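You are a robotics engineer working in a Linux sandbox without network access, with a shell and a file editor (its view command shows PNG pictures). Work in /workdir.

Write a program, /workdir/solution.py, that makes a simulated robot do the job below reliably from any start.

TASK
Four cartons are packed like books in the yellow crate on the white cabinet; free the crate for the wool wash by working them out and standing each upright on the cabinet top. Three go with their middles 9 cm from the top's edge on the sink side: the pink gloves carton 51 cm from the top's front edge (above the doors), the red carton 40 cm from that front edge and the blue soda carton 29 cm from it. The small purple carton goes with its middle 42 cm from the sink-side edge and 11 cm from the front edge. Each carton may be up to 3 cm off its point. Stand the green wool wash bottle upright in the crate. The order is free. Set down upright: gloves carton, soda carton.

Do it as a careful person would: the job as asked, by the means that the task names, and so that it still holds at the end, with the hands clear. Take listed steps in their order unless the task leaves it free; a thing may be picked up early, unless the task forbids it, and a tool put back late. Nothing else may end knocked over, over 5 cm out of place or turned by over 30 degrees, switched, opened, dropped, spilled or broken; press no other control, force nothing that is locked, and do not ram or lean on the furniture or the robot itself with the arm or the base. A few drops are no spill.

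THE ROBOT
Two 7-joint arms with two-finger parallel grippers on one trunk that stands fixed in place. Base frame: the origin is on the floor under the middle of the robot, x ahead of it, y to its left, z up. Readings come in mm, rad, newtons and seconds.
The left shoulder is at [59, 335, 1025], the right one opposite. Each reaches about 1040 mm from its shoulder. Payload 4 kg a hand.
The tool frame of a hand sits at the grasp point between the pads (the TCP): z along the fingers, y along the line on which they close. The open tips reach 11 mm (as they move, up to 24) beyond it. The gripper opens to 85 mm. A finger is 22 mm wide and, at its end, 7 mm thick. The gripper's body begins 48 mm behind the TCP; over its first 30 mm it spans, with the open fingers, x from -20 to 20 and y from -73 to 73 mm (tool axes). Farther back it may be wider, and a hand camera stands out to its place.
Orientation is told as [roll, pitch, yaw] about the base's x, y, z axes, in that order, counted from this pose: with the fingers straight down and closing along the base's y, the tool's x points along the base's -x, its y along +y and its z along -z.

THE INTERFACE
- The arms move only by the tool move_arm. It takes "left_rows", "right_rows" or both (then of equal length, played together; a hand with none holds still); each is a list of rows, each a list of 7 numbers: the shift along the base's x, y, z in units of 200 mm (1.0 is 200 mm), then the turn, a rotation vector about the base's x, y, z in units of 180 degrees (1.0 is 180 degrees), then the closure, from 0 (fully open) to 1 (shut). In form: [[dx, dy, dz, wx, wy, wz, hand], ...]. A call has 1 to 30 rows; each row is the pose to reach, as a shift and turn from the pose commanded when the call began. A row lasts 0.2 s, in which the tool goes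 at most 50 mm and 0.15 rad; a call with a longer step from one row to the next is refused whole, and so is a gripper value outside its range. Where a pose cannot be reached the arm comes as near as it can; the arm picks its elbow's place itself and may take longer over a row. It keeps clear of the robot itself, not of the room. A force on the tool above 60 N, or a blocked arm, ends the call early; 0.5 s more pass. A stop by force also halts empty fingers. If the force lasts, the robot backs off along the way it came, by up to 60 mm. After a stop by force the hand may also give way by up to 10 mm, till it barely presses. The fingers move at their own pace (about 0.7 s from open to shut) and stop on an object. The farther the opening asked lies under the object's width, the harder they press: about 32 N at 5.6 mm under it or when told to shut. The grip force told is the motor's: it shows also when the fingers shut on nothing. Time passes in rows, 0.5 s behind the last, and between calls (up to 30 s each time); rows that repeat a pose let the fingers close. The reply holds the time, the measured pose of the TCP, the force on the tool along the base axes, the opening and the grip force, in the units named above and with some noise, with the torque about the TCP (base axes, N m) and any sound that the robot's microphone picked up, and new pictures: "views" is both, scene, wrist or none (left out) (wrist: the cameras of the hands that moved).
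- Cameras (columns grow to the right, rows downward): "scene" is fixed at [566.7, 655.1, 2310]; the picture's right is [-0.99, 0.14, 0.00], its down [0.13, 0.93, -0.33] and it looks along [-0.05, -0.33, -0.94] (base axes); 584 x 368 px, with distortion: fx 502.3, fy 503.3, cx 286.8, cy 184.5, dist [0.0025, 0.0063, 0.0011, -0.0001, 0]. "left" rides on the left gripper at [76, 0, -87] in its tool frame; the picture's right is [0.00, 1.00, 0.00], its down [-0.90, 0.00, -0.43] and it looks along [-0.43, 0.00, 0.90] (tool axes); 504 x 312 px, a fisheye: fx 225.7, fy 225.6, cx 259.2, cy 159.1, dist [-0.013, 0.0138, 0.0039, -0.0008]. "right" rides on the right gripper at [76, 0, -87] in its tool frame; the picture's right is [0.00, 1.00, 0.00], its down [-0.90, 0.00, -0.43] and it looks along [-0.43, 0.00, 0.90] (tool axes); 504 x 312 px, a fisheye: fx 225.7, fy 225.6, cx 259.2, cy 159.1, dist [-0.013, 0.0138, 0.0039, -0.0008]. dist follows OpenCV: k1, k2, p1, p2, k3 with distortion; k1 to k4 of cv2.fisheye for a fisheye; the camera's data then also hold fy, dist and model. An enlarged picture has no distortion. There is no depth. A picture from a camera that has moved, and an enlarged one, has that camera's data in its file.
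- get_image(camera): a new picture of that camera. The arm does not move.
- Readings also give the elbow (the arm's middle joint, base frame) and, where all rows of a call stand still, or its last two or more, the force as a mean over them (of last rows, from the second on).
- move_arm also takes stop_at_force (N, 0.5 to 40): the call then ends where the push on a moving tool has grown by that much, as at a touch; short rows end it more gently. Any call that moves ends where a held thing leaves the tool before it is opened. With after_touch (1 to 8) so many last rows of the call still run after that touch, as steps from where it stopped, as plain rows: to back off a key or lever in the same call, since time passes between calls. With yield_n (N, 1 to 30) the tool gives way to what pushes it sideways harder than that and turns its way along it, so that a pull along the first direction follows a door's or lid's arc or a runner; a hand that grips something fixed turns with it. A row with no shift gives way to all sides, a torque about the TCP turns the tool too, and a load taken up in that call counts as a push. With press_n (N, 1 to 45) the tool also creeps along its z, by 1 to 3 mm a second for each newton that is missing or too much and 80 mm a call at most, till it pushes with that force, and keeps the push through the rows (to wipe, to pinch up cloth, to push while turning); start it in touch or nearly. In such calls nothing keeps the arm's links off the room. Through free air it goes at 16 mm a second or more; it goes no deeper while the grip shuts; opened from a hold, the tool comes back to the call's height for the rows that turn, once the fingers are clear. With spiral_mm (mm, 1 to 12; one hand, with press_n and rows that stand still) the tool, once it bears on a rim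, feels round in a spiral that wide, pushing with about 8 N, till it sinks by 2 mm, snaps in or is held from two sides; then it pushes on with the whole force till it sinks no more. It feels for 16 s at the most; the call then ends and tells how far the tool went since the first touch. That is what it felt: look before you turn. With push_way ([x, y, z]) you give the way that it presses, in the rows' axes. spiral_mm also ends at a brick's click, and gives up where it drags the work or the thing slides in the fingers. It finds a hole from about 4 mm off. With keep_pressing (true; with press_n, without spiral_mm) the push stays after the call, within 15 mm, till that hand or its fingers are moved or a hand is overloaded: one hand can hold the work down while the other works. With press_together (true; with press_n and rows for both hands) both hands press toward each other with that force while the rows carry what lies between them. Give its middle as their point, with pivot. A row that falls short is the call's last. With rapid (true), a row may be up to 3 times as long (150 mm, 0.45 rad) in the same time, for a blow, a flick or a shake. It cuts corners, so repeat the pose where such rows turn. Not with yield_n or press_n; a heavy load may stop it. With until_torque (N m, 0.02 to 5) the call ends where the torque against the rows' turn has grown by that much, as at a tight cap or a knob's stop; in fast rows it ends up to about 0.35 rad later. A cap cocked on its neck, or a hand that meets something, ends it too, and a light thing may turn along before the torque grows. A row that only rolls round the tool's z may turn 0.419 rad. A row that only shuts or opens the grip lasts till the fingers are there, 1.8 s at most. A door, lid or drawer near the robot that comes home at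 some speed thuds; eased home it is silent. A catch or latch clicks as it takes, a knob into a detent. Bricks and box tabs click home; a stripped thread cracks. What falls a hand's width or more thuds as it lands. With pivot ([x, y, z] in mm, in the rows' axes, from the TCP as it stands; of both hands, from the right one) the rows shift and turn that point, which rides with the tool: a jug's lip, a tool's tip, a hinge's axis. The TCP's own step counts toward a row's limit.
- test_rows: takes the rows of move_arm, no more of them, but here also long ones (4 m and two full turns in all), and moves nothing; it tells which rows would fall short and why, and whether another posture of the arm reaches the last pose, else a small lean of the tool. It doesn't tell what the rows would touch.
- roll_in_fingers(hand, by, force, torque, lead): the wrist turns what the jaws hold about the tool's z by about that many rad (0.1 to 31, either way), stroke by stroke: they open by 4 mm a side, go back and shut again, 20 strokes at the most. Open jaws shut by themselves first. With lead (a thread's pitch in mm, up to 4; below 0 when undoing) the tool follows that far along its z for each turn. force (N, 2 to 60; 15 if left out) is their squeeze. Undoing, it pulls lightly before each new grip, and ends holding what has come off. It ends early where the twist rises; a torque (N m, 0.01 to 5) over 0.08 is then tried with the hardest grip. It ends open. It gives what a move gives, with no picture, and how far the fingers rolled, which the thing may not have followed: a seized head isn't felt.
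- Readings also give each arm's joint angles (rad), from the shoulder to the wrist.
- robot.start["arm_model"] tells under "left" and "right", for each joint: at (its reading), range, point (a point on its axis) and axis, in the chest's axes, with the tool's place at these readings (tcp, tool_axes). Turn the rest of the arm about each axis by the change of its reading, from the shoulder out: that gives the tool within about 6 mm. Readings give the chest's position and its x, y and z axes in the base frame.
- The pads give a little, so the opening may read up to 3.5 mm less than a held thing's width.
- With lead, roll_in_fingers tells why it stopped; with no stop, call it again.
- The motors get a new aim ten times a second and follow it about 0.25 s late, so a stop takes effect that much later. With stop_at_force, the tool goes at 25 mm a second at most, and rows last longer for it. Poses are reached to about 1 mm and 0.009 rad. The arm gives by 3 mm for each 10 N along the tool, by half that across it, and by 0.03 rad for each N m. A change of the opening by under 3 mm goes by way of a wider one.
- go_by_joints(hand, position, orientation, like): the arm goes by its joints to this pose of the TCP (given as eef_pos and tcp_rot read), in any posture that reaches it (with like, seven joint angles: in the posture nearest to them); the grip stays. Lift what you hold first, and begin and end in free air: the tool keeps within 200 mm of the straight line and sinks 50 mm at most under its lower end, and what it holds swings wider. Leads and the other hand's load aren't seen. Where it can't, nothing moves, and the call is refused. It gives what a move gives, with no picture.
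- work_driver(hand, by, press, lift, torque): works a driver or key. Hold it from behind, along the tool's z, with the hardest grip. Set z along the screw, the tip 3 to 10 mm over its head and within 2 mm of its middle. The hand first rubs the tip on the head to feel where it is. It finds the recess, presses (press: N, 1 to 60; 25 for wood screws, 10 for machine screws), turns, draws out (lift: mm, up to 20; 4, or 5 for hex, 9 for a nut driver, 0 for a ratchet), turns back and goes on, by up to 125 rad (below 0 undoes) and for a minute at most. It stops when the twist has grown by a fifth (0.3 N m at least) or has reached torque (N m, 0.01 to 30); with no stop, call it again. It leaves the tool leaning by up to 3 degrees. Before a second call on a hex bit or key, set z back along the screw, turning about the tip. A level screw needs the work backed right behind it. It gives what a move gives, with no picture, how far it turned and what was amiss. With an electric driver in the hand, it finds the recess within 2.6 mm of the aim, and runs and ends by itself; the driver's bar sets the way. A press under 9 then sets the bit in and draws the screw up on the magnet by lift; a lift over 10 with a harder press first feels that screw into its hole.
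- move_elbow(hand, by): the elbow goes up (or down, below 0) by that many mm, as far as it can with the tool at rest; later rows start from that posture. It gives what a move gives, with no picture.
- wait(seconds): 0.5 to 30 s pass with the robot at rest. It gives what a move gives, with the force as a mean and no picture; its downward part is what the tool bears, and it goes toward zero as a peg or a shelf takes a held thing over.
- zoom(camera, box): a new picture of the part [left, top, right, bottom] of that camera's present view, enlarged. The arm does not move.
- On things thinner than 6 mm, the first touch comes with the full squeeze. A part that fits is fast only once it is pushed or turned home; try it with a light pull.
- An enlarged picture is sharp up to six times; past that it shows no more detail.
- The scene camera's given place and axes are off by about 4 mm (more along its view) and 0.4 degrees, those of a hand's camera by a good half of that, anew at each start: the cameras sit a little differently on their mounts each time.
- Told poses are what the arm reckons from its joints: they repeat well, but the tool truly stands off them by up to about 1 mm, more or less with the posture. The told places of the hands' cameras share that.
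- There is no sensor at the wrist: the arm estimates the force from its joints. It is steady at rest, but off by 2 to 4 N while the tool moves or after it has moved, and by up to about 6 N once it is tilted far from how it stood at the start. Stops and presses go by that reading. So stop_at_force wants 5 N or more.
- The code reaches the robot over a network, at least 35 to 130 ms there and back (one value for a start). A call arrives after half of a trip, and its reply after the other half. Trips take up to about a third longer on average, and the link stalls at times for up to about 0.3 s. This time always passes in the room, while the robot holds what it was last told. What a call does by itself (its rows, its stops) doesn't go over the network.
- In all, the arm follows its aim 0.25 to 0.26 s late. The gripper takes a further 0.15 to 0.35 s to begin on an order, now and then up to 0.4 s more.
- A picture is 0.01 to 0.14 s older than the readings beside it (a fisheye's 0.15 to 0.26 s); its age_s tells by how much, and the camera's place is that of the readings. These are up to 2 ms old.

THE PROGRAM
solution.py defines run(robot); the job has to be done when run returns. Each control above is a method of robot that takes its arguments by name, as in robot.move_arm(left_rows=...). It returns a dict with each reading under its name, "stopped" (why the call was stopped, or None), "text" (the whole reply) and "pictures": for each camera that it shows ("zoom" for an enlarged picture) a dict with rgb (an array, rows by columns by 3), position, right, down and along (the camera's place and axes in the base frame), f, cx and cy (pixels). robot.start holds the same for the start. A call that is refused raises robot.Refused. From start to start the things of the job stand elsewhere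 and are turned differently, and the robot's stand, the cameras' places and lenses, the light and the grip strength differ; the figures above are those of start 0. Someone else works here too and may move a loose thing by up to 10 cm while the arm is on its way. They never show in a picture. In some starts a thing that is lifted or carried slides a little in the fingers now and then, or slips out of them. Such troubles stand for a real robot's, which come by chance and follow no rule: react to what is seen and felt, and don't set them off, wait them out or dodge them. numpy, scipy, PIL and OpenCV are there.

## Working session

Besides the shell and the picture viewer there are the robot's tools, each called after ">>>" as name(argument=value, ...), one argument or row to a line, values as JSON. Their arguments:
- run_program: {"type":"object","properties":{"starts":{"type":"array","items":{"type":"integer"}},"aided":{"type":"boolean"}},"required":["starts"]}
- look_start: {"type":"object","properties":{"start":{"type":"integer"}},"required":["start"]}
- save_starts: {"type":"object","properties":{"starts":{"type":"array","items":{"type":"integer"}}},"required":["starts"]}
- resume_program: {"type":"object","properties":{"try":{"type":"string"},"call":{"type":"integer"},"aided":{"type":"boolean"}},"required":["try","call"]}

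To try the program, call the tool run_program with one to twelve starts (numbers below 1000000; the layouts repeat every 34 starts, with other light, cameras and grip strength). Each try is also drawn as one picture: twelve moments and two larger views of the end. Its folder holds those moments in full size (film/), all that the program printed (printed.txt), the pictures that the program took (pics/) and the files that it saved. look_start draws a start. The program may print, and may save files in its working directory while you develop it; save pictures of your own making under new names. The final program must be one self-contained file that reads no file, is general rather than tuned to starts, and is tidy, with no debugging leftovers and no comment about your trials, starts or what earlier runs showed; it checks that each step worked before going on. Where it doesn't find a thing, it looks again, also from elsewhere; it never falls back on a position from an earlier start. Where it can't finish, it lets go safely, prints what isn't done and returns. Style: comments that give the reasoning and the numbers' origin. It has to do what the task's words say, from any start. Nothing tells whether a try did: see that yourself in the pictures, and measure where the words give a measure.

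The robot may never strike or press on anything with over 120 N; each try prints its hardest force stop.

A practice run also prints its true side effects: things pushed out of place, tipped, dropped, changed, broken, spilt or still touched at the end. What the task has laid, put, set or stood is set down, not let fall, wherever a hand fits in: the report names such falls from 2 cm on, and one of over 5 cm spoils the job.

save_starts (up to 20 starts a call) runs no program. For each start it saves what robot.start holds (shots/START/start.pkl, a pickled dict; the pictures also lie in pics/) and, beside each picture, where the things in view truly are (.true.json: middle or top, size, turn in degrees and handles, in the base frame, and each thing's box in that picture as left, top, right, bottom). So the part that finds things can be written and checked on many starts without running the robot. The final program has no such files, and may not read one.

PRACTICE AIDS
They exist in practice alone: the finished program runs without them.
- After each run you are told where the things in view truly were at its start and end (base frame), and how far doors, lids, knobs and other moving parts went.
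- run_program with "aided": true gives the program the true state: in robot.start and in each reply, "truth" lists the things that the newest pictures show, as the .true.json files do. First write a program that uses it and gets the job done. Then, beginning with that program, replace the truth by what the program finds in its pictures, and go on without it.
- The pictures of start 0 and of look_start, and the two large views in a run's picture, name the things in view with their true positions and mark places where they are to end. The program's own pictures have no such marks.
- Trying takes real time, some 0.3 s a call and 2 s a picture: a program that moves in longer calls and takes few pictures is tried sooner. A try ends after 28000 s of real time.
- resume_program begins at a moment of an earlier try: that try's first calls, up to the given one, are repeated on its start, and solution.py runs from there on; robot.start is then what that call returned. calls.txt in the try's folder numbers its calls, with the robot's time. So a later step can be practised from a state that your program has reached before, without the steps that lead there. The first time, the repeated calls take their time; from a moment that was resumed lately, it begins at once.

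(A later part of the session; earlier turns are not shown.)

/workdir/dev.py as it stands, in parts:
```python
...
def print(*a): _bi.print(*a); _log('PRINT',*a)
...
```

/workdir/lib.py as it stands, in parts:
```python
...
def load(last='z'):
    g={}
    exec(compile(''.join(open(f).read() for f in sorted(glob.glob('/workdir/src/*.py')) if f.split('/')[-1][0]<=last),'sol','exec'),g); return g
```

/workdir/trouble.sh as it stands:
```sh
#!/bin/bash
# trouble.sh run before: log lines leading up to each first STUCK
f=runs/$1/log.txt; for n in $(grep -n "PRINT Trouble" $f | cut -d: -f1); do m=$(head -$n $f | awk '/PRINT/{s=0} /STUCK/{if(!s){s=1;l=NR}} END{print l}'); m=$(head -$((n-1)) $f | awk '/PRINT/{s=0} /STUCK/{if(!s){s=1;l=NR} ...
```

>>> run_program(
  starts=[241,251,96,188,209,229,245,248,250,70,225,204],
  aided=true,
)

```text
start 241: the program ran to its end; ended at 245 s after 149 calls; force stops 0; side effects: none; picture: runs/023_start241/film.png
truly, at the start (base frame, mm): gloves box middle [440.0, -64.0, 964.0], turned 0.0 degrees; white cabinet top top [620.0, 150.0, 870.0], turned -90.0 degrees; colour catcher box middle [440.0, -20.0, 949.0], turned 0.0 degrees; washing soda box middle [440.0, 32.0, 959.0], turned 0.0 degrees; moth sachet box middle [440.0, -108.0, 944.0], turned 0.0 degrees; wool wash bottle middle [823.0, -58.0, 993.0], turned 123.0 degrees; ammonia bottle cap middle [632.0, 82.0, 1179.0], turned -49.0 degrees; ammonia bottle middle [632.0, 82.0, 1028.0], turned -49.0 degrees; can crate middle [440.0, -53.0, 915.0], turned -90.0 degrees; bleach jug cap middle [707.0, 181.0, 1227.0], turned -35.0 degrees; bleach jug middle [708.0, 180.0, 1053.0], turned -35.0 degrees; wool wash bottle cap middle [821.0, -54.0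, 1128.0], turned 123.0 degrees
truly, at the end (base frame, mm): gloves box middle [828.0, -162.0, 960.0], turned 23.0 degrees; white cabinet top top [620.0, 150.0, 870.0], turned -90.0 degrees; colour catcher box middle [726.0, -157.0, 945.0], turned 65.0 degrees; washing soda box middle [616.0, -155.0, 955.0], turned 68.0 degrees; moth sachet box middle [429.0, 176.0, 940.0], turned 54.0 degrees; wool wash bottle middle [444.0, -55.0, 997.0], turned 139.0 degrees; bleach jug cap middle [707.0, 181.0, 1227.0], turned -35.0 degrees; ammonia bottle cap middle [632.0, 82.0, 1179.0], turned -49.0 degrees; wool wash bottle cap middle [440.0, -52.0, 1132.0], turned 139.0 degrees
truly, parts that move: hot tap turns from 0 (shut) to 120 (open) degrees: 0 at the start, 0 to 0 on the way, 0 at the end; gas cock turns from 90 (shut) to 0 (open) degrees: -0 at the start, -0 to -0 on the way, -0 at the end; cold tap turns from 0 (shut) to 120 (open) degrees: 0 at the start, 0 to 0 on the way, 0 at the end; washer wall switch turns from -7 (shut) to 7 (open) degrees: 7 at the start, 7 to 7 on the way, 7 at the end
Done: the cartons stand at their points and the wool wash in the crate.

start 251: the program ran to its end; ended at 291 s after 189 calls; force stops 0; side effects: none; picture: runs/023_start251/film.png
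truly, at the start (base frame, mm): gloves box middle [440.0, -33.0, 964.0], turned 0.0 degrees; white cabinet top top [620.0, 150.0, 870.0], turned -90.0 degrees; colour catcher box middle [440.0, 11.0, 949.0], turned 0.0 degrees; washing soda box middle [445.0, 71.0, 959.0], turned 0.0 degrees; moth sachet box middle [440.0, -77.0, 944.0], turned 0.0 degrees; wool wash bottle middle [681.0, -19.0, 993.0], turned -175.0 degrees; can crate middle [440.0, -22.0, 915.0], turned -90.0 degrees; ammonia bottle cap middle [632.0, 113.0, 1179.0], turned -49.0 degrees; wool wash bottle cap middle [676.0, -19.0, 1128.0], turned -175.0 degrees; ammonia bottle middle [632.0, 113.0, 1028.0], turned -49.0 degrees; bleach jug cap middle [707.0, 212.0, 1227.0], turned -35.0 degrees; bleach jug middle [708.0, 211.0, 1053.0], turned -35.0 degrees
truly, at the end (base frame, mm): gloves box middle [827.0, -156.0, 960.0], turned 13.0 degrees; white cabinet top top [620.0, 150.0, 870.0], turned -90.0 degrees; colour catcher box middle [727.0, -152.0, 945.0], turned 65.0 degrees; washing soda box middle [608.0, -156.0, 955.0], turned 68.0 degrees; moth sachet box middle [426.0, 175.0, 940.0], turned 34.0 degrees; wool wash bottle middle [447.0, -24.0, 997.0], turned -164.0 degrees; can crate top [440.0, -14.0, 874.0], turned -90.0 degrees; bleach jug cap middle [707.0, 212.0, 1227.0], turned -35.0 degrees; ammonia bottle cap middle [632.0, 113.0, 1179.0], turned -49.0 degrees; wool wash bottle cap middle [442.0, -25.0, 1132.0], turned -164.0 degrees
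truly, parts that move: hot tap turns from 0 (shut) to 120 (open) degrees: 0 at the start, 0 to 0 on the way, 0 at the end; gas cock turns from 90 (shut) to 0 (open) degrees: -0 at the start, -0 to -0 on the way, -0 at the end; washer wall switch turns from -7 (shut) to 7 (open) degrees: 7 at the start, 7 to 7 on the way, 7 at the end; cold tap turns from 0 (shut) to 120 (open) degrees: 0 at the start, 0 to 0 on the way, 0 at the end
Trouble: the blue soda carton slipped out of the fingers.
Trouble: the red carton has slid in the fingers.
Trouble: the purple carton slipped out of the fingers.
Done: the cartons stand at their points and the wool wash in the crate.

start 96: the program ran to its end; ended at 272 s after 169 calls; force stops 0; side effects: none; picture: runs/023_start96/film.png
truly, at the start (base frame, mm): gloves box middle [440.0, -5.0, 964.0], turned 0.0 degrees; white cabinet top top [620.0, 150.0, 870.0], turned -90.0 degrees; colour catcher box middle [440.0, 39.0, 949.0], turned 0.0 degrees; washing soda box middle [440.0, 91.0, 959.0], turned 0.0 degrees; moth sachet box middle [440.0, -49.0, 944.0], turned 0.0 degrees; wool wash bottle middle [696.0, -33.0, 993.0], turned -6.0 degrees; ammonia bottle cap middle [632.0, 141.0, 1179.0], turned -49.0 degrees; can crate middle [440.0, 6.0, 915.0], turned -90.0 degrees; ammonia bottle middle [632.0, 141.0, 1028.0], turned -49.0 degrees; bleach jug cap middle [707.0, 240.0, 1227.0], turned -35.0 degrees; wool wash bottle cap middle [701.0, -34.0, 1128.0], turned -6.0 degrees; bleach jug middle [708.0, 239.0, 1053.0], turned -35.0 degrees
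truly, at the end (base frame, mm): gloves box middle [827.0, -158.0, 960.0], turned 13.0 degrees; white cabinet top top [620.0, 150.0, 870.0], turned -90.0 degrees; colour catcher box middle [723.0, -158.0, 945.0], turned 65.0 degrees; washing soda box middle [608.0, -160.0, 955.0], turned 68.0 degrees; moth sachet box middle [428.0, 178.0, 940.0], turned -4.0 degrees; wool wash bottle middle [436.0, 6.0, 997.0], turned 14.0 degrees; ammonia bottle cap middle [632.0, 141.0, 1179.0], turned -49.0 degrees; bleach jug cap middle [707.0, 240.0, 1227.0], turned -35.0 degrees; wool wash bottle cap middle [441.0, 8.0, 1132.0], turned 14.0 degrees
truly, parts that move: hot tap turns from 0 (shut) to 120 (open) degrees: 0 at the start, 0 to 0 on the way, 0 at the end; gas cock turns from 90 (shut) to 0 (open) degrees: -0 at the start, -0 to -0 on the way, -0 at the end; washer wall switch turns from -7 (shut) to 7 (open) degrees: 7 at the start, 7 to 7 on the way, 7 at the end; cold tap turns from 0 (shut) to 120 (open) degrees: 0 at the start, 0 to 0 on the way, 0 at the end
Trouble: the pink gloves carton slipped out of the fingers.
Done: the cartons stand at their points and the wool wash in the crate.

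start 188: the program ran to its end; ended at 237 s after 141 calls; force stops 0; side effects: none; picture: runs/023_start188/film.png
truly, at the start (base frame, mm): gloves box middle [490.0, -73.0, 964.0], turned 0.0 degrees; white cabinet top top [670.0, 100.0, 870.0], turned -90.0 degrees; colour catcher box middle [490.0, -29.0, 949.0], turned 0.0 degrees; washing soda box middle [490.0, 23.0, 959.0], turned 0.0 degrees; moth sachet box middle [490.0, -117.0, 944.0], turned 0.0 degrees; wool wash bottle middle [839.0, -96.0, 993.0], turned 25.0 degrees; ammonia bottle cap middle [682.0, 73.0, 1179.0], turned -49.0 degrees; ammonia bottle middle [682.0, 73.0, 1028.0], turned -49.0 degrees; can crate middle [490.0, -62.0, 915.0], turned -90.0 degrees; bleach jug middle [758.0, 171.0, 1053.0], turned -35.0 degrees; bleach jug cap middle [757.0, 172.0, 1227.0], turned -35.0 degrees; wool wash bottle cap middle [844.0, -94.0, 1128.0], turned 25.0 degrees
truly, at the end (base frame, mm): gloves box middle [878.0, -209.0, 960.0], turned 19.0 degrees; white cabinet top top [670.0, 100.0, 870.0], turned -90.0 degrees; colour catcher box middle [767.0, -216.0, 945.0], turned 70.0 degrees; washing soda box middle [656.0, -210.0, 955.0], turned 62.0 degrees; moth sachet box middle [476.0, 128.0, 940.0], turned 17.0 degrees; wool wash bottle middle [490.0, -67.0, 997.0], turned 40.0 degrees; can crate top [490.0, -62.0, 874.0], turned -90.0 degrees
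truly, parts that move: hot tap turns from 0 (shut) to 120 (open) degrees: 0 at the start, 0 to 0 on the way, 0 at the end; gas cock turns from 90 (shut) to 0 (open) degrees: -0 at the start, -0 to -0 on the way, -0 at the end; washer wall switch turns from -7 (shut) to 7 (open) degrees: 7 at the start, 7 to 7 on the way, 7 at the end; cold tap turns from 0 (shut) to 120 (open) degrees: 0 at the start, 0 to 0 on the way, 0 at the end
Done: the cartons stand at their points and the wool wash in the crate.

start 209: the program ran to its end; ended at 246 s after 150 calls; force stops 0; side effects: none; picture: runs/023_start209/film.png
truly, at the start (base frame, mm): gloves box middle [490.0, -20.0, 964.0], turned 0.0 degrees; white cabinet top top [670.0, 150.0, 870.0], turned -90.0 degrees; colour catcher box middle [490.0, 24.0, 949.0], turned 0.0 degrees; washing soda box middle [490.0, 76.0, 959.0], turned 0.0 degrees; moth sachet box middle [490.0, -64.0, 944.0], turned 0.0 degrees; wool wash bottle middle [758.0, -19.0, 993.0], turned -107.0 degrees; ammonia bottle cap middle [682.0, 126.0, 1179.0], turned -49.0 degrees; ammonia bottle middle [682.0, 126.0, 1028.0], turned -49.0 degrees; can crate middle [490.0, -9.0, 915.0], turned -90.0 degrees; bleach jug middle [758.0, 224.0, 1053.0], turned -35.0 degrees; bleach jug cap middle [757.0, 225.0, 1227.0], turned -35.0 degrees; wool wash bottle cap middle [757.0, -23.0, 1128.0], turned -107.0 degrees
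truly, at the end (base frame, mm): gloves box middle [884.0, -154.0, 960.0], turned 12.0 degrees; white cabinet top top [670.0, 150.0, 870.0], turned -90.0 degrees; colour catcher box middle [780.0, -155.0, 945.0], turned 64.0 degrees; washing soda box middle [663.0, -154.0, 955.0], turned 66.0 degrees; moth sachet box middle [478.0, 181.0, 940.0], turned -10.0 degrees; wool wash bottle middle [491.0, 1.0, 997.0], turned -93.0 degrees; wool wash bottle cap middle [491.0, -3.0, 1132.0], turned -93.0 degrees; ammonia bottle cap middle [682.0, 126.0, 1179.0], turned -49.0 degrees
truly, parts that move: hot tap turns from 0 (shut) to 120 (open) degrees: 0 at the start, 0 to 0 on the way, 0 at the end; gas cock turns from 90 (shut) to 0 (open) degrees: -0 at the start, -0 to -0 on the way, -0 at the end; washer wall switch turns from -7 (shut) to 7 (open) degrees: 7 at the start, 7 to 7 on the way, 7 at the end; cold tap turns from 0 (shut) to 120 (open) degrees: 0 at the start, 0 to 0 on the way, 0 at the end
Done: the cartons stand at their points and the wool wash in the crate.

start 229: the program ran to its end; ended at 261 s after 165 calls; force stops 0; side effects: none; picture: runs/023_start229/film.png
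truly, at the start (base frame, mm): gloves box middle [440.0, -32.0, 964.0], turned 0.0 degrees; white cabinet top top [620.0, 150.0, 870.0], turned -90.0 degrees; colour catcher box middle [440.0, 12.0, 949.0], turned 0.0 degrees; washing soda box middle [440.0, 64.0, 959.0], turned 0.0 degrees; moth sachet box middle [440.0, -76.0, 944.0], turned 0.0 degrees; wool wash bottle middle [772.0, -32.0, 993.0], turned 145.0 degrees; ammonia bottle cap middle [632.0, 114.0, 1179.0], turned -49.0 degrees; can crate middle [440.0, -21.0, 915.0], turned -90.0 degrees; ammonia bottle middle [632.0, 114.0, 1028.0], turned -49.0 degrees; bleach jug cap middle [707.0, 213.0, 1227.0], turned -35.0 degrees; bleach jug middle [708.0, 212.0, 1053.0], turned -35.0 degrees; wool wash bottle cap middle [768.0, -30.0, 1128.0], turned 145.0 degrees
truly, at the end (base frame, mm): gloves box middle [827.0, -156.0, 960.0], turned 13.0 degrees; white cabinet top top [620.0, 150.0, 870.0], turned -90.0 degrees; colour catcher box middle [725.0, -158.0, 945.0], turned 66.0 degrees; washing soda box middle [609.0, -159.0, 955.0], turned 68.0 degrees; moth sachet box middle [426.0, 173.0, 940.0], turned 14.0 degrees; wool wash bottle middle [449.0, -29.0, 997.0], turned 121.0 degrees; ammonia bottle cap middle [632.0, 114.0, 1179.0], turned -49.0 degrees; bleach jug cap middle [707.0, 213.0, 1227.0], turned -35.0 degrees; wool wash bottle cap middle [446.0, -25.0, 1132.0], turned 121.0 degrees
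truly, parts that move: hot tap turns from 0 (shut) to 120 (open) degrees: 0 at the start, 0 to 0 on the way, 0 at the end; gas cock turns from 90 (shut) to 0 (open) degrees: -0 at the start, -0 to -0 on the way, -0 at the end; washer wall switch turns from -7 (shut) to 7 (open) degrees: 7 at the start, 7 to 7 on the way, 7 at the end; cold tap turns from 0 (shut) to 120 (open) degrees: 0 at the start, 0 to 0 on the way, 0 at the end
Trouble: the wool wash bottle slipped out of the fingers.
Done: the cartons stand at their points and the wool wash in the crate.

start 245: the program ran to its end; ended at 833 s after 516 calls; force stops 0; side effects: washing soda box tipped; colour catcher box tipped; washing soda box was dropped, not set down; picture: runs/023_start245/film.png
truly, at the start (base frame, mm): gloves box middle [457.0, -41.0, 964.0], turned 0.0 degrees; white cabinet top top [670.0, 200.0, 870.0], turned -90.0 degrees; colour catcher box middle [457.0, 3.0, 949.0], turned 0.0 degrees; washing soda box middle [457.0, 55.0, 959.0], turned 0.0 degrees; moth sachet box middle [457.0, -85.0, 944.0], turned 0.0 degrees; wool wash bottle middle [946.0, 109.0, 993.0], turned -141.0 degrees; can crate middle [457.0, -30.0, 915.0], turned -90.0 degrees; ammonia bottle cap middle [649.0, 105.0, 1179.0], turned -49.0 degrees; ammonia bottle middle [649.0, 105.0, 1028.0], turned -49.0 degrees; bleach jug cap middle [724.0, 204.0, 1227.0], turned -35.0 degrees; bleach jug middle [725.0, 203.0, 1053.0], turned -35.0 degrees
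truly, at the end (base frame, mm): gloves box middle [880.0, -110.0, 960.0], turned 15.0 degrees; colour catcher box middle [449.0, -62.0, 938.0], turned 0.0 degrees; washing soda box middle [459.0, -2.0, 950.0], turned 1.0 degrees; moth sachet box middle [457.0, -143.0, 946.0], turned 0.0 degrees; wool wash bottle middle [946.0, 109.0, 993.0], turned -141.0 degrees
truly, parts that move: hot tap turns from 0 (shut) to 120 (open) degrees: 0 at the start, 0 to 0 on the way, 0 at the end; gas cock turns from 90 (shut) to 0 (open) degrees: -0 at the start, -0 to -0 on the way, -0 at the end; washer wall switch turns from -7 (shut) to 7 (open) degrees: 7 at the start, 7 to 7 on the way, 7 at the end; cold tap turns from 0 (shut) to 120 (open) degrees: 0 at the start, 0 to 0 on the way, 0 at the end
Trouble: the blue soda carton slipped out of the fingers.
Trouble: the blue soda carton does not stay put.
Trouble: the blue soda carton does not stay put.
Trouble: the blue soda carton does not stay put.
Trouble: the blue soda carton does not stay put.
Trouble: the blue soda carton does not stay put.
Trouble: no clear way to move the red carton.
Trouble: no clear way to move the red carton.
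Trouble: no clear way to move the red carton.
Trouble: no clear way to move the red carton.
Trouble: no clear way to move the red carton.
Trouble: no clear way to move the red carton.
Trouble: no clear way to move the purple carton.
Trouble: no clear way to move the purple carton.
Trouble: no clear way to move the purple carton.
Trouble: no clear way to move the purple carton.
Trouble: no clear way to move the purple carton.
Trouble: no clear way to move the purple carton.
Trouble: no clear way to move the wool wash bottle.
Trouble: no clear way to move the wool wash bottle.
Trouble: no clear way to move the wool wash bottle.
Trouble: no clear way to move the wool wash bottle.
Trouble: no clear way to move the wool wash bottle.
Trouble: no clear way to move the wool wash bottle.
Not done: blue soda carton, red carton, purple carton, wool wash bottle.

start 248: the program ran to its end; ended at 281 s after 180 calls; force stops 0; side effects: none; picture: runs/023_start248/film.png
truly, at the start (base frame, mm): gloves box middle [540.0, 3.0, 964.0], turned 0.0 degrees; white cabinet top top [720.0, 200.0, 870.0], turned -90.0 degrees; colour catcher box middle [540.0, 47.0, 949.0], turned 0.0 degrees; washing soda box middle [573.0, 108.0, 959.0], turned 0.0 degrees; moth sachet box middle [540.0, -41.0, 944.0], turned 0.0 degrees; wool wash bottle middle [949.0, 93.0, 993.0], turned 4.0 degrees; can crate middle [540.0, 14.0, 915.0], turned -90.0 degrees; ammonia bottle cap middle [732.0, 149.0, 1179.0], turned -49.0 degrees; ammonia bottle middle [732.0, 149.0, 1028.0], turned -49.0 degrees; bleach jug middle [808.0, 247.0, 1053.0], turned -35.0 degrees; bleach jug cap middle [807.0, 248.0, 1227.0], turned -35.0 degrees
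truly, at the end (base frame, mm): gloves box middle [929.0, -107.0, 960.0], turned 15.0 degrees; white cabinet top top [720.0, 200.0, 870.0], turned -90.0 degrees; colour catcher box middle [825.0, -104.0, 945.0], turned 57.0 degrees; washing soda box middle [708.0, -105.0, 955.0], turned 69.0 degrees; moth sachet box middle [527.0, 224.0, 940.0], turned 50.0 degrees; wool wash bottle middle [542.0, 20.0, 997.0], turned -39.0 degrees; can crate top [540.0, 15.0, 874.0], turned -90.0 degrees
truly, parts that move: hot tap turns from 0 (shut) to 120 (open) degrees: 0 at the start, 0 to 0 on the way, 0 at the end; gas cock turns from 90 (shut) to 0 (open) degrees: -0 at the start, -0 to -0 on the way, -0 at the end; washer wall switch turns from -7 (shut) to 7 (open) degrees: 7 at the start, 7 to 7 on the way, 7 at the end; cold tap turns from 0 (shut) to 120 (open) degrees: 0 at the start, 0 to 0 on the way, 0 at the end
Trouble: the pink gloves carton slipped out of the fingers.
Done: the cartons stand at their points and the wool wash in the crate.

start 250: the program ran to its end; ended at 228 s after 141 calls; force stops 0; side effects: none; picture: runs/023_start250/film.png
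truly, at the start (base frame, mm): gloves box middle [414.0, -91.0, 964.0], turned 0.0 degrees; white cabinet top top [620.0, 150.0, 870.0], turned -90.0 degrees; colour catcher box middle [414.0, -47.0, 949.0], turned 0.0 degrees; washing soda box middle [389.0, 14.0, 959.0], turned 0.0 degrees; moth sachet box middle [414.0, -135.0, 944.0], turned 0.0 degrees; wool wash bottle middle [708.0, -18.0, 993.0], turned -35.0 degrees; ammonia bottle cap middle [606.0, 55.0, 1179.0], turned -49.0 degrees; ammonia bottle middle [606.0, 55.0, 1028.0], turned -49.0 degrees; bleach jug middle [682.0, 153.0, 1053.0], turned -35.0 degrees; bleach jug cap middle [681.0, 154.0, 1227.0], turned -35.0 degrees; can crate middle [414.0, -80.0, 915.0], turned -90.0 degrees; wool wash bottle cap middle [712.0, -20.0, 1128.0], turned -35.0 degrees
truly, at the end (base frame, mm): gloves box middle [829.0, -157.0, 960.0], turned 13.0 degrees; colour catcher box middle [726.0, -158.0, 945.0], turned 65.0 degrees; washing soda box middle [609.0, -161.0, 955.0], turned 68.0 degrees; moth sachet box middle [427.0, 168.0, 940.0], turned 54.0 degrees; wool wash bottle middle [414.0, -76.0, 997.0], turned -67.0 degrees; wool wash bottle cap middle [415.0, -80.0, 1132.0], turned -67.0 degrees; bleach jug cap middle [681.0, 154.0, 1227.0], turned -35.0 degrees; ammonia bottle cap middle [606.0, 55.0, 1179.0], turned -49.0 degrees
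truly, parts that move: hot tap turns from 0 (shut) to 120 (open) degrees: 0 at the start, 0 to 0 on the way, 0 at the end; gas cock turns from 90 (shut) to 0 (open) degrees: -0 at the start, -0 to -0 on the way, -0 at the end; cold tap turns from 0 (shut) to 120 (open) degrees: 0 at the start, 0 to 0 on the way, 0 at the end; washer wall switch turns from -7 (shut) to 7 (open) degrees: 7 at the start, 7 to 7 on the way, 7 at the end
Done: the cartons stand at their points and the wool wash in the crate.

start 70: the program ran to its end; ended at 322 s after 200 calls; force stops 0; side effects: none; picture: runs/023_start70/film.png
truly, at the start (base frame, mm): gloves box middle [440.0, -12.0, 964.0], turned 0.0 degrees; white cabinet top top [620.0, 150.0, 870.0], turned -90.0 degrees; colour catcher box middle [440.0, 32.0, 949.0], turned 0.0 degrees; washing soda box middle [440.0, 84.0, 959.0], turned 0.0 degrees; moth sachet box middle [440.0, -56.0, 944.0], turned 0.0 degrees; wool wash bottle middle [797.0, 51.0, 993.0], turned 75.0 degrees; ammonia bottle cap middle [632.0, 134.0, 1179.0], turned -49.0 degrees; ammonia bottle middle [632.0, 134.0, 1028.0], turned -49.0 degrees; can crate middle [440.0, -1.0, 915.0], turned -90.0 degrees; bleach jug middle [708.0, 232.0, 1053.0], turned -35.0 degrees; bleach jug cap middle [707.0, 233.0, 1227.0], turned -35.0 degrees; wool wash bottle cap middle [798.0, 56.0, 1128.0], turned 75.0 degrees
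truly, at the end (base frame, mm): gloves box middle [824.0, -159.0, 960.0], turned 13.0 degrees; white cabinet top top [620.0, 150.0, 870.0], turned -90.0 degrees; colour catcher box middle [723.0, -159.0, 945.0], turned 55.0 degrees; washing soda box middle [614.0, -159.0, 955.0], turned -72.0 degrees; moth sachet box middle [428.0, 178.0, 940.0], turned -4.0 degrees; wool wash bottle middle [436.0, -4.0, 997.0], turned 89.0 degrees; ammonia bottle cap middle [632.0, 134.0, 1179.0], turned -49.0 degrees; bleach jug cap middle [707.0, 233.0, 1227.0], turned -35.0 degrees; wool wash bottle cap middle [436.0, 0.0, 1132.0], turned 89.0 degrees
truly, parts that move: hot tap turns from 0 (shut) to 120 (open) degrees: 0 at the start, 0 to 0 on the way, 0 at the end; gas cock turns from 90 (shut) to 0 (open) degrees: -0 at the start, -0 to -0 on the way, -0 at the end; washer wall switch turns from -7 (shut) to 7 (open) degrees: 7 at the start, 7 to 7 on the way, 7 at the end; cold tap turns from 0 (shut) to 120 (open) degrees: 0 at the start, 0 to 0 on the way, 0 at the end
Trouble: the blue soda carton slipped out of the fingers.
Trouble: the blue soda carton slipped out of the fingers.
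Done: the cartons stand at their points and the wool wash in the crate.

start 225: the program ran to its end; ended at 244 s after 149 calls; force stops 0; side effects: none; picture: runs/023_start225/film.png
truly, at the start (base frame, mm): gloves box middle [440.0, -91.0, 964.0], turned 0.0 degrees; white cabinet top top [620.0, 100.0, 870.0], turned -90.0 degrees; colour catcher box middle [440.0, -47.0, 949.0], turned 0.0 degrees; washing soda box middle [440.0, 5.0, 959.0], turned 0.0 degrees; moth sachet box middle [440.0, -135.0, 944.0], turned 0.0 degrees; wool wash bottle middle [896.0, -13.0, 993.0], turned 69.0 degrees; ammonia bottle cap middle [632.0, 55.0, 1179.0], turned -49.0 degrees; ammonia bottle middle [632.0, 55.0, 1028.0], turned -49.0 degrees; bleach jug middle [708.0, 153.0, 1053.0], turned -35.0 degrees; bleach jug cap middle [707.0, 154.0, 1227.0], turned -35.0 degrees; can crate middle [440.0, -80.0, 915.0], turned -90.0 degrees
truly, at the end (base frame, mm): gloves box middle [826.0, -206.0, 960.0], turned 10.0 degrees; white cabinet top top [620.0, 100.0, 870.0], turned -90.0 degrees; colour catcher box middle [717.0, -214.0, 945.0], turned 71.0 degrees; washing soda box middle [608.0, -206.0, 955.0], turned 63.0 degrees; moth sachet box middle [426.0, 124.0, 940.0], turned 21.0 degrees; wool wash bottle middle [439.0, -81.0, 997.0], turned 37.0 degrees; can crate top [440.0, -76.0, 874.0], turned -90.0 degrees; bleach jug cap middle [707.0, 154.0, 1227.0], turned -35.0 degrees; ammonia bottle cap middle [632.0, 55.0, 1179.0], turned -49.0 degrees
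truly, parts that move: hot tap turns from 0 (shut) to 120 (open) degrees: 0 at the start, 0 to 0 on the way, 0 at the end; gas cock turns from 90 (shut) to 0 (open) degrees: -0 at the start, -0 to -0 on the way, -0 at the end; washer wall switch turns from -7 (shut) to 7 (open) degrees: 7 at the start, 7 to 7 on the way, 7 at the end; cold tap turns from 0 (shut) to 120 (open) degrees: 0 at the start, 0 to 0 on the way, 0 at the end
Done: the cartons stand at their points and the wool wash in the crate.

start 204: the program ran to its end; ended at 252 s after 146 calls; force stops 0; side effects: none; picture: runs/023_start204/film.png
truly, at the start (base frame, mm): gloves box middle [440.0, -12.0, 964.0], turned 0.0 degrees; white cabinet top top [620.0, 150.0, 870.0], turned -90.0 degrees; colour catcher box middle [440.0, 32.0, 949.0], turned 0.0 degrees; washing soda box middle [440.0, 84.0, 959.0], turned 0.0 degrees; moth sachet box middle [440.0, -56.0, 944.0], turned 0.0 degrees; wool wash bottle middle [863.0, -64.0, 993.0], turned -12.0 degrees; ammonia bottle cap middle [632.0, 134.0, 1179.0], turned -49.0 degrees; ammonia bottle middle [632.0, 134.0, 1028.0], turned -49.0 degrees; can crate middle [440.0, -1.0, 915.0], turned -90.0 degrees; bleach jug middle [708.0, 232.0, 1053.0], turned -35.0 degrees; bleach jug cap middle [707.0, 233.0, 1227.0], turned -35.0 degrees
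truly, at the end (base frame, mm): gloves box middle [827.0, -158.0, 960.0], turned 13.0 degrees; white cabinet top top [620.0, 150.0, 870.0], turned -90.0 degrees; colour catcher box middle [727.0, -160.0, 945.0], turned 65.0 degrees; washing soda box middle [612.0, -158.0, 955.0], turned 68.0 degrees; moth sachet box middle [429.0, 180.0, 940.0], turned -14.0 degrees; wool wash bottle middle [435.0, -10.0, 997.0], turned 18.0 degrees; can crate top [440.0, -1.0, 874.0], turned -90.0 degrees; ammonia bottle cap middle [632.0, 134.0, 1179.0], turned -49.0 degrees; bleach jug cap middle [707.0, 233.0, 1227.0], turned -35.0 degrees; wool wash bottle cap middle [440.0, -9.0, 1132.0], turned 18.0 degrees
truly, parts that move: hot tap turns from 0 (shut) to 120 (open) degrees: 0 at the start, 0 to 0 on the way, 0 at the end; gas cock turns from 90 (shut) to 0 (open) degrees: -0 at the start, -0 to -0 on the way, -0 at the end; washer wall switch turns from -7 (shut) to 7 (open) degrees: 7 at the start, 7 to 7 on the way, 7 at the end; cold tap turns from 0 (shut) to 120 (open) degrees: 0 at the start, 0 to 0 on the way, 0 at the end
Done: the cartons stand at their points and the wool wash in the crate.
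```

```bash
cd /workdir; python3 t_land.py '023*'; for s in 245 251 70; do echo "== $s"; ./trouble.sh 023_start$s 9 2 | head -42; done
```

```text
023_start229 bottle lift in row 5 (ri tilt 59 up 40 moved [-0.  1. 41.] grip 26 | lands [16. 19.] z 993.0 tilt 0 yaw -56
023_start245 blue blue in row 10 (r tilt 20 up 174 moved [ 27. -30. 134.] grip 31 | lands [-40.  97.] z 950.0 tilt 50 yaw -10
023_start248 pink lift in row 5 (ri tilt 54 up 40 moved [-0. -0. 40.] grip 14 | lands [18.  3.] z 964.0 tilt 0 yaw -2
023_start251 purple purple in row 20 (r tilt 9 up 36 moved [ 127. -208.   -4.] grip 16 | lands [-3.  1.] z 940.0 tilt 0 yaw 0
023_start70 blue lift in row 5 (ri tilt 34 up 39 moved [-1. -1. 40.] grip 36 | lands [5. 2.] z 959.0 tilt 0 yaw 0
023_start96 pink pink in row 30 (r tilt 39 up 34 moved [279. 186.  -6.] grip 14 | lands [-46. -10.] z 960.0 tilt 0 yaw -4
== 245
 95.5 #58 blue/loosen r 1 [ 458 66 1051] 0/20 F [ 0 -3 -2] g 59.7 0.2 
 97.2 #59 blue/grasp r 6 [ 459 67 1026] 0/20 F [ 1 0 -2] g 59.7 0.0 
 98.4 #60 blue/grasp r 1 [ 459 67 1027] 0/20 F [ 1 1 -1] g 55.3 25.5 
102.1 #62 blue/lift r 5 [ 459 66 1067] 0/20 F [ -2 -2 -11] g 55.3 31.3 
102.1 slide 0.6 blue err [ 3.1 -0.2 -0.8] y0 lean 0/0
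105.1 #64 blue r 29 [ 479 101 1201] 11/20 F [ 0 -1 -1] g 47.3 0.0 0 (right hand): the held thing left the tool; the comm 
106.2 #65 blue/let_go r 1 [ 479 101 1201] 11/20 F [ 0 0 -2] g 60.0 0.1 
108.0 #66 blue/let_go r 6 [ 479 100 1255] 11/20 F [-2 -2 -2] g 60.0 0.0 
108.0 locate blue err [ 5.5 29.6 9. ] y-1 lean 0/50 sup 0.63 den 0.12 miss 240
108.0 STUCK in move the blue soda carton slipped out of the fingers
108.0 PRINT Trouble: the blue soda carton slipped out of the fingers.
112.0 #69 look_into_crate/make_ready r 0 [ 500 -40 1300] 25/45 F [-1 -1 -3] g 60.0 0.0 
--
153.6 #93 blue/approach r 9 [ 446 -22 1179] 69/15 F [ 1 0 -1] g 75.1 0.2 
153.6 locate blue err [ 5.7 -2.6 9. ] y-89 lean 0/50 sup 1.00 den 0.00 miss 223
157.3 #97 blue/approach/choose/make_ready r 9 [ 501 -40 1300] 25/45 F [ 0 -3 -4] g 75.1 0.0 
158.1 #98 blue/approach/choose/make_ready r 0 [ 500 -40 1300] 25/45 F [ 1 -3 -5] g 75.1 0.0 
158.1 plan right 14 [ 464.8 -6.9 1027.1 91.2 20. ] d40 [ 660.8 -112.5 1023.1 60.5 20. ]
162.5 #100 blue/approach r 12 [ 464 -34 1177] 91/20 F [0 0 1] g 75.1 0.0 
162.5 locate blue err [ 3.4 -6.8 9. ] y-89 lean 0/50 sup 1.00 den 0.00 miss 223
165.1 #104 blue/approach r 6 [ 463 -11 1082] 91/20 F [ 0 -2 -2] g 75.1 0.1 
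165.1 locate blue err [9.7 0.5 9. ] y-70 lean 0/50 sup 0.94 den 0.03 miss 221
165.1 STUCK in approach the blue soda carton does not stay put
165.1 STUCK in move the blue soda carton does not stay put
165.1 PRINT Trouble: the blue soda carton does not stay put.
--
217.9 locate blue err [-6. -4.5 9. ] y89 lean 0/50 sup 1.00 den 0.00 miss 233
221.4 #136 blue/approach/choose/make_ready/park l 8 [ 500 39 1300] -25/45 F [ 0 0 -1] g 75.1 0.0 
225.0 #137 blue/approach/choose/make_ready/park l 0 [ 329 419 1300] -25/55 F [ 3 -1 -1] g 75.1 0.0 
228.7 #138 blue/approach/choose/make_ready r 0 [ 500 -40 1300] 25/45 F [ 0 0 -5] g 75.1 0.0 
228.7 plan right 13 [ 453. -8.8 1027.1 90.4 20. ] d40 [ 660.8 -112.5 1023.1 60.5 20. ]
233.2 #140 blue/approach r 12 [ 453 -36 1177] 90/20 F [ 0 -2 -3] g 75.1 0.1 
233.2 locate blue err [-5.5 -7.5 9. ] y89 lean 0/50 sup 1.00 den 0.00 miss 231
235.9 #144 blue/approach r 6 [ 454 -12 1082] 91/20 F [ 0 -2 -2] g 75.1 0.0 
235.9 locate blue err [-5.2 0.4 9. ] y72 lean 0/50 sup 0.94 den 0.03 miss 234
235.9 STUCK in approach the blue soda carton does not stay put
235.9 STUCK in move the blue soda carton does not stay put
235.9 PRINT Trouble: the blue soda carton does not stay put.
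--
287.3 locate blue err [-8.2 -4.9 9. ] y89 lean 0/50 sup 1.00 den 0.00 miss 235
290.8 #176 blue/approach/choose/make_ready/park l 8 [ 500 39 1300] -25/45 F [ 1 -1 -3] g 75.1 0.2 
294.4 #177 blue/approach/choose/make_ready/park l 0 [ 329 420 1300] -25/55 F [ 3 -3 0] g 75.1 0.0 
== 251
 80.8 #44 blue/approach/choose/make_ready r 0 [ 500 -40 1300] 25/45 F [2 1 0] g 54.8 0.0 
 80.8 plan right 20 [ 443.6 73.4 1047.3 -0.2 25. ] d20 [ 608. -154.8 1043.3 68.4 25. ]
 84.8 #46 blue/approach r 7 [ 410 74 1194] 0/25 F [0 0 1] g 75.6 0.0 
 84.8 locate blue err [1.8 3.1 0. ] y0 lean 0/0 sup 0.99 den 0.00 miss 278
 87.0 #50 blue/approach r 6 [ 444 74 1102] 0/25 F [-1 0 0] g 75.6 0.0 
 87.0 locate blue err [1.6 2.7 0. ] y0 lean 0/0 sup 1.00 den 0.00 miss 278
 90.4 #52 blue/grasp r 13 [ 444 74 1047] 0/25 F [-1 0 1] g 75.6 0.1 
 92.3 #53 blue/grasp r 1 [ 444 74 1048] 0/25 F [-1 -1 1] g 54.8 35.9 
 96.0 #55 blue/lift r 5 [ 444 74 1088] 0/25 F [0 1 0] g 44.8 0.0 
 96.0 STUCK in lift the blue soda carton slipped out of the fingers
 97.2 #56 blue/let_go r 1 [ 444 74 1088] 0/25 F [0 1 0] g 59.6 0.0 
 99.0 #57 blue/let_go r 6 [ 443 74 1142] 0/25 F [ 1 0 -1] g 59.6 0.1 
--
157.3 plan right 25 [ 438.2 17.2 1008.7 -0.1 20. ] d40 [ 724.4 -154.6 1004.7 55.5 20. ]
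161.6 #98 red/approach r 7 [ 411 17 1158] 0/20 F [ 0 0 -1] g 60.8 0.1 
161.6 locate red err [2.4 2.9 0. ] y0 lean 0/0 sup 0.99 den 0.00 miss 326
163.8 #102 red/approach r 6 [ 440 22 1064] 0/20 F [0 1 0] g 60.8 0.0 
163.8 locate red err [1.5 2.4 0. ] y0 lean 0/0 sup 1.00 den 0.00 miss 327
167.2 #104 red/grasp r 13 [ 439 21 1009] 0/20 F [-1 0 0] g 60.8 0.1 
169.1 #105 red/grasp r 1 [ 438 22 1009] 0/20 F [-1 0 0] g 39.2 16.8 
173.3 #107 red/lift r 5 [ 439 22 1049] 0/20 F [ 0 0 -2] g 39.2 17.0 
173.3 slide 22.9 red err [ 2. -0.3 -0.8] y0 lean 0/0
173.3 STUCK in lift the red carton has slid in the fingers
175.8 #109 red/put_anywhere/set_down r 8 [ 438 22 1030] 0/20 F [0 0 0] g 39.2 16.8 (right hand): the force on the tool changed by as muc 
176.9 #110 red/let_go r 1 [ 438 22 1030] 0/20 F [0 0 0] g 44.8 0.1 
--
236.7 #152 purple/grasp r 12 [441 -66 998] 0/10 F [0 0 0] g 60.8 0.1 
238.3 #153 purple/grasp r 1 [441 -67 998] 0/10 F [0 0 0] g 39.2 16.0 
241.2 #155 purple/lift r 5 [ 440 -66 1039] 0/10 F [ 1 0 -2] g 39.2 16.1 
241.2 slide 0.7 purple err [ 1.1 0.5 -1.2] y0 lean 0/0
247.2 #157 purple r 20 [ 428 177 1035] 34/10 F [ 1 1 -1] g 35.6 0.1 0 (right hand): the held thing left the tool; the comm 
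248.4 #158 purple/let_go r 1 [ 428 177 1035] 34/10 F [ 1 1 -2] g 54.4 0.0 
250.1 #159 purple/let_go r 6 [ 429 177 1090] 34/10 F [1 1 0] g 54.4 0.0 
252.0 #161 purple/let_go r 5 [ 417 170 1168] 34/10 F [ 0 0 -1] g 54.4 0.0 
252.0 locate purple err [1.2 2.9 0. ] y0 lean 0/0 sup 0.98 den 0.00 miss 1
252.0 STUCK in move the purple carton slipped out of the fingers
252.0 PRINT Trouble: the purple carton slipped out of the fingers.
255.2 #163 bottle/approach/choose/make_ready r 9 [ 500 -40 1300] 25/45 F [2 0 0] g 54.4 0.0 
--
== 70
 85.7 locate blue err [1.2 2. 0. ] y0 lean 0/0 sup 1.00 den 0.00 miss 293
 89.1 #52 blue/grasp r 13 [ 439 87 1050] 0/25 F [-2 1 2] g 74.7 0.0 
 91.0 #53 blue/grasp r 1 [ 439 86 1051] 0/25 F [-3 -1 3] g 55.2 37.0 
 92.6 #55 blue/loosen r 5 [ 438 98 1056] 0/25 F [-2 -3 -9] g 55.2 37.1 
 94.0 #56 blue/loosen/set_down r 5 [ 438 98 1051] 0/25 F [ 1 1 -4] g 55.2 36.1 (right hand): the force on the tool changed by as muc 
 95.3 #57 blue/loosen r 1 [ 438 98 1050] 0/25 F [-1 3 0] g 60.9 0.0 
 97.0 #58 blue/grasp r 6 [ 438 98 1028] 0/25 F [-1 -1 2] g 60.9 0.0 
 99.0 #59 blue/grasp r 1 [ 438 98 1028] 0/25 F [0 1 1] g 55.2 36.3 
103.4 #61 blue/lift r 5 [ 438 98 1068] -1/25 F [-3 1 4] g 47.1 0.3 
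103.4 STUCK in lift the blue soda carton slipped out of the fingers
104.3 #62 blue/let_go r 1 [ 438 98 1067] -1/25 F [-2 1 0] g 60.0 0.1 
106.1 #63 blue/let_go r 6 [ 438 98 1123] 0/25 F [-2 -2 -1] g 60.0 0.0 
--
123.8 locate blue err [-0. 1.2 0. ] y0 lean 0/0 sup 1.00 den 0.00 miss 303
126.0 #78 blue/approach r 6 [ 438 98 1099] -1/35 F [-3 0 -1] g 75.3 0.1 
126.0 locate blue err [0.2 1.5 0. ] y0 lean 0/0 sup 1.00 den 0.00 miss 303
129.2 #80 blue/grasp r 12 [ 439 98 1044] -1/35 F [-3 0 2] g 75.3 0.0 
131.1 #81 blue/grasp r 1 [ 439 98 1044] -1/35 F [-4 -3 2] g 55.2 36.6 
132.3 #83 blue/loosen r 1 [ 439 99 1044] -1/35 F [-1 1 1] g 60.9 0.0 
133.7 #84 blue/grasp r 4 [ 438 98 1032] -1/35 F [-2 1 0] g 60.9 0.0 
135.5 #85 blue/grasp r 1 [ 438 98 1033] -1/35 F [-3 -2 3] g 54.9 36.1 
139.7 #87 blue/lift r 5 [ 438 99 1073] -1/35 F [-2 -1 0] g 46.8 0.1 (right hand): the held thing left the tool; the comma 
139.7 STUCK in lift the blue soda carton slipped out of the fingers
140.8 #88 blue/let_go r 1 [ 438 99 1073] -1/35 F [-2 0 -1] g 59.7 0.0 
142.6 #89 blue/let_go r 6 [ 438 98 1128] -1/35 F [-2 1 -1] g 59.7 0.0 
--
```

View /workdir/runs/023_start245/film.png

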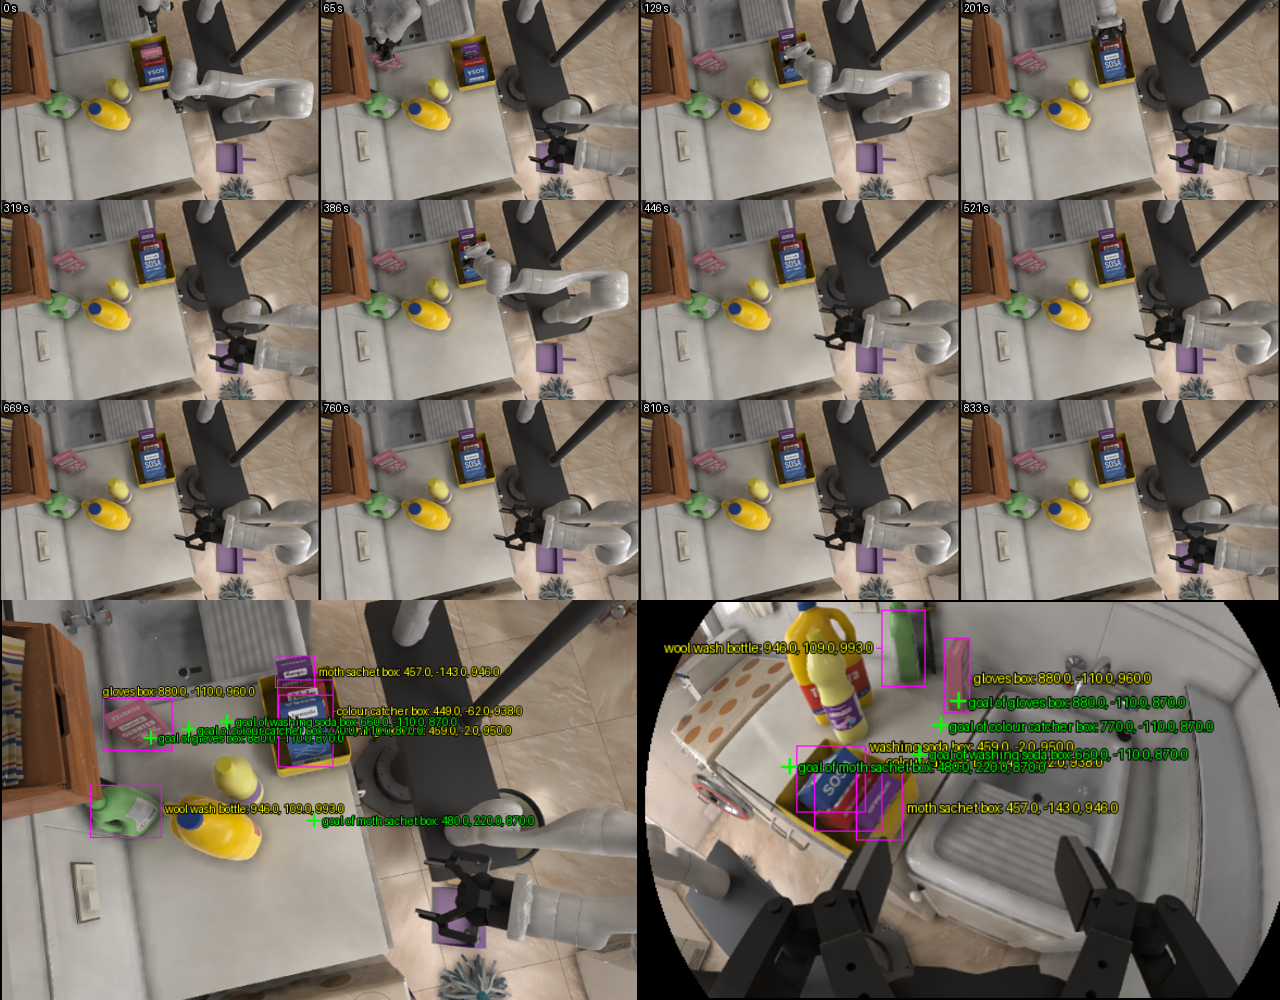

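```bash
cd /workdir && python3 - <<'E'
import pickle,glob
for d,ix in (('023_start245',[63]),('023_start70',[60]),('023_start96',None),('023_start229',None)):
    L=pickle.load(open('runs/%s/log.pkl'%d,'rb'))
    for i,(tag,r) in enumerate(L):
        if (ix and i in ix) or (not ix and 'left the tool' in (r.get('stopped') or '')):
            print(d,i,tag,[l for l in r['text'].split('\n') if not any(k in l for k in('left_','chest','joint','elbow','tcp_rot'))])
E
grep -h -A14 "pink/lift" runs/023_start248/log.txt | head -50 | sed 's/ q \[[^]]*\]//; s/  */ /g' | cut -c1-150; grep -h "slide " runs/023*/log.txt | awk '{print int($3/3)*3}' | sort -n | uniq -c | tr '\n' ' '; grep -c blocked runs/023*/log.txt | tr '\n' ' '
```

```text
023_start245 63 blue ['clock: 105.1', 'right_eef_pos: [479.4, 100.7, 1200.7]', 'right_wrist_force: [-0.1, -0.6, -1.4]', 'right_torque: [0.16, 0.0, 0.3]', 'right_finger_gap: 47.3', 'right_gripper_force: 0.0', 'stopped in row 10 (right hand): the held thing left the tool; the commanded pose is now the measured one']
023_start70 60 blue/lift ['clock: 103.4', 'right_eef_pos: [437.9, 97.9, 1068.0]', 'right_wrist_force: [-3.2, 1.3, 3.7]', 'right_torque: [-0.22, -0.06, -0.16]', 'right_finger_gap: 47.1', 'right_gripper_force: 0.3']
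023_start96 31 pink ['clock: 66.5', 'right_eef_pos: [732.4, -156.8, 1084.8]', 'right_wrist_force: [-0.7, 1.1, -0.3]', 'right_torque: [-0.16, 0.0, -0.12]', 'right_finger_gap: 35.3', 'right_gripper_force: 0.0', 'stopped in row 30 (right hand): the held thing left the tool; the commanded pose is now the measured one']
023_start229 131 bottle/lift ['clock: 208.5', 'right_eef_pos: [764.1, -30.2, 1159.6]', 'right_wrist_force: [0.8, -1.1, 1.0]', 'right_torque: [-0.25, 0.03, 0.2]', 'right_finger_gap: 40.8', 'right_gripper_force: 0.5', 'stopped in row 5 (right hand): the held thing left the tool; the commanded pose is now the measured one']
 60.2 #33 pink/lift r 5 [ 533 6 1096] 0/55 F [ 0 2 -2] g 35.1 0.0 (right hand): the held thing left the tool; the comma 
 60.2 STUCK in lift the pink gloves carton slipped out of the fingers
 61.4 #34 pink/let_go r 1 [ 533 6 1096] 0/55 F [ 0 2 -2] g 45.3 0.1 
 63.1 #35 pink/let_go r 6 [ 533 6 1152] 1/55 F [ 0 0 -1] g 45.3 0.0 
 64.8 #37 pink/let_go r 5 [ 468 5 1216] 1/55 F [ 1 1 -2] g 45.3 0.0 
 64.8 locate pink err [1.7 3.5 0. ] y1 lean 0/0 sup 0.99 den 0.01 miss 391
 64.8 STUCK in move the pink gloves carton slipped out of the fingers
 64.8 PRINT Trouble: the pink gloves carton slipped out of the fingers.
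 66.9 #39 look_into_crate/make_ready r 5 [ 500 -40 1300] 25/45 F [-1 1 -2] g 45.3 0.0 
 67.7 #40 look_into_crate/make_ready r 0 [ 500 -40 1300] 25/45 F [-1 2 -2] g 45.3 0.2 
 69.5 #41 look_into_crate r 6 [ 494 18 1159] 0/35 F [1 0 0] g 45.3 0.2 
 69.5 search look_into_crate True pink err [0.7 4.5 0. ] y0 lean 0/0 sup 1.00 den 0.00
 69.5 search look_into_crate True blue err [0.3 2. 0. ] y1 lean 0/0 sup 0.69 den 0.00
 69.5 search look_into_crate True red err [0.5 4.7 0. ] y0 lean 0/0 sup 0.91 den 0.00
 69.5 search look_into_crate True purple err [2.7 2.3 0. ] y-1 lean 0/0 sup 0.53 den 0.00
--
 92.0 #58 pink/lift r 5 [ 545 6 1092] -1/50 F [1 0 0] g 39.3 14.5 
 92.0 slide 0.2 pink err [ 0.3 0.9 -0.4] y0 lean 0/1
 98.9 #60 pink r 30 [ 874 -86 1088] 13/50 F [ 0 0 -2] g 39.3 14.0 
100.6 #61 pink r 5 [ 921 -107 1088] 15/50 F [ 0 1 -2] g 39.3 14.3 
100.6 slide 0.8 pink err [ 0.6 0.9 -0.2] y0 lean 0/1
104.5 #65 pink/set_down r 14 [ 922 -107 1048] 15/51 F [0 1 4] g 39.3 13.9 
105.2 #66 pink/set_down r 1 [ 922 -107 1048] 15/50 F [ 0 1 -2] g 39.3 14.3 
106.4 #67 pink/let_go r 1 [ 922 -107 1048] 15/50 F [ 0 1 -2] g 53.7 0.0 
108.1 #68 pink/let_go r 6 [ 922 -107 1103] 15/50 F [0 1 0] g 53.7 0.1 
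109.7 #70 pink/let_go r 5 [ 862 -123 1175] 15/50 F [ 0 2 -1] g 53.7 0.1 
109.7 locate pink err [-0.1 3.3 0. ] y0 lean 0/0 sup 1.00 den 0.00 miss 1
114.4 #72 blue/approach/choose/make_ready r 13 [ 499 -40 1300] 25/45 F [ 1 0 -2] g 53.7 0.1 
116.2 #73 blue/approach/choose/make_ready r 0 [ 501 -40 1300] 25/45 F [ 0 1 -1] g 53.7 0.1 
116.2 plan right 21 [ 568.6 109.9 1044. 1.6 45. ] d22 [ 706.4 -109.7 1040. 69.5 45. ]
120.1 #75 blue/approach r 7 [ 511 108 1175] 2/45 F [ 1 0 -1] g 75.6 0.0 
     97 0       8 3       6 6       1 9       1 12       1 21 runs/023_start188/log.txt:0 runs/023_start204/log.txt:0 runs/023_start209/log.txt:0 runs/023_start225/log.txt:0 runs/023_start229/log.txt:0 runs/023_start241/log.txt:0 runs/023_start245/log.txt:0 runs/023_start248/log.txt:0 runs/023_start250/log.txt:0 runs/023_start251/log.txt:0 runs/023_start70/log.txt:0 runs/023_start96/log.txt:0 
```

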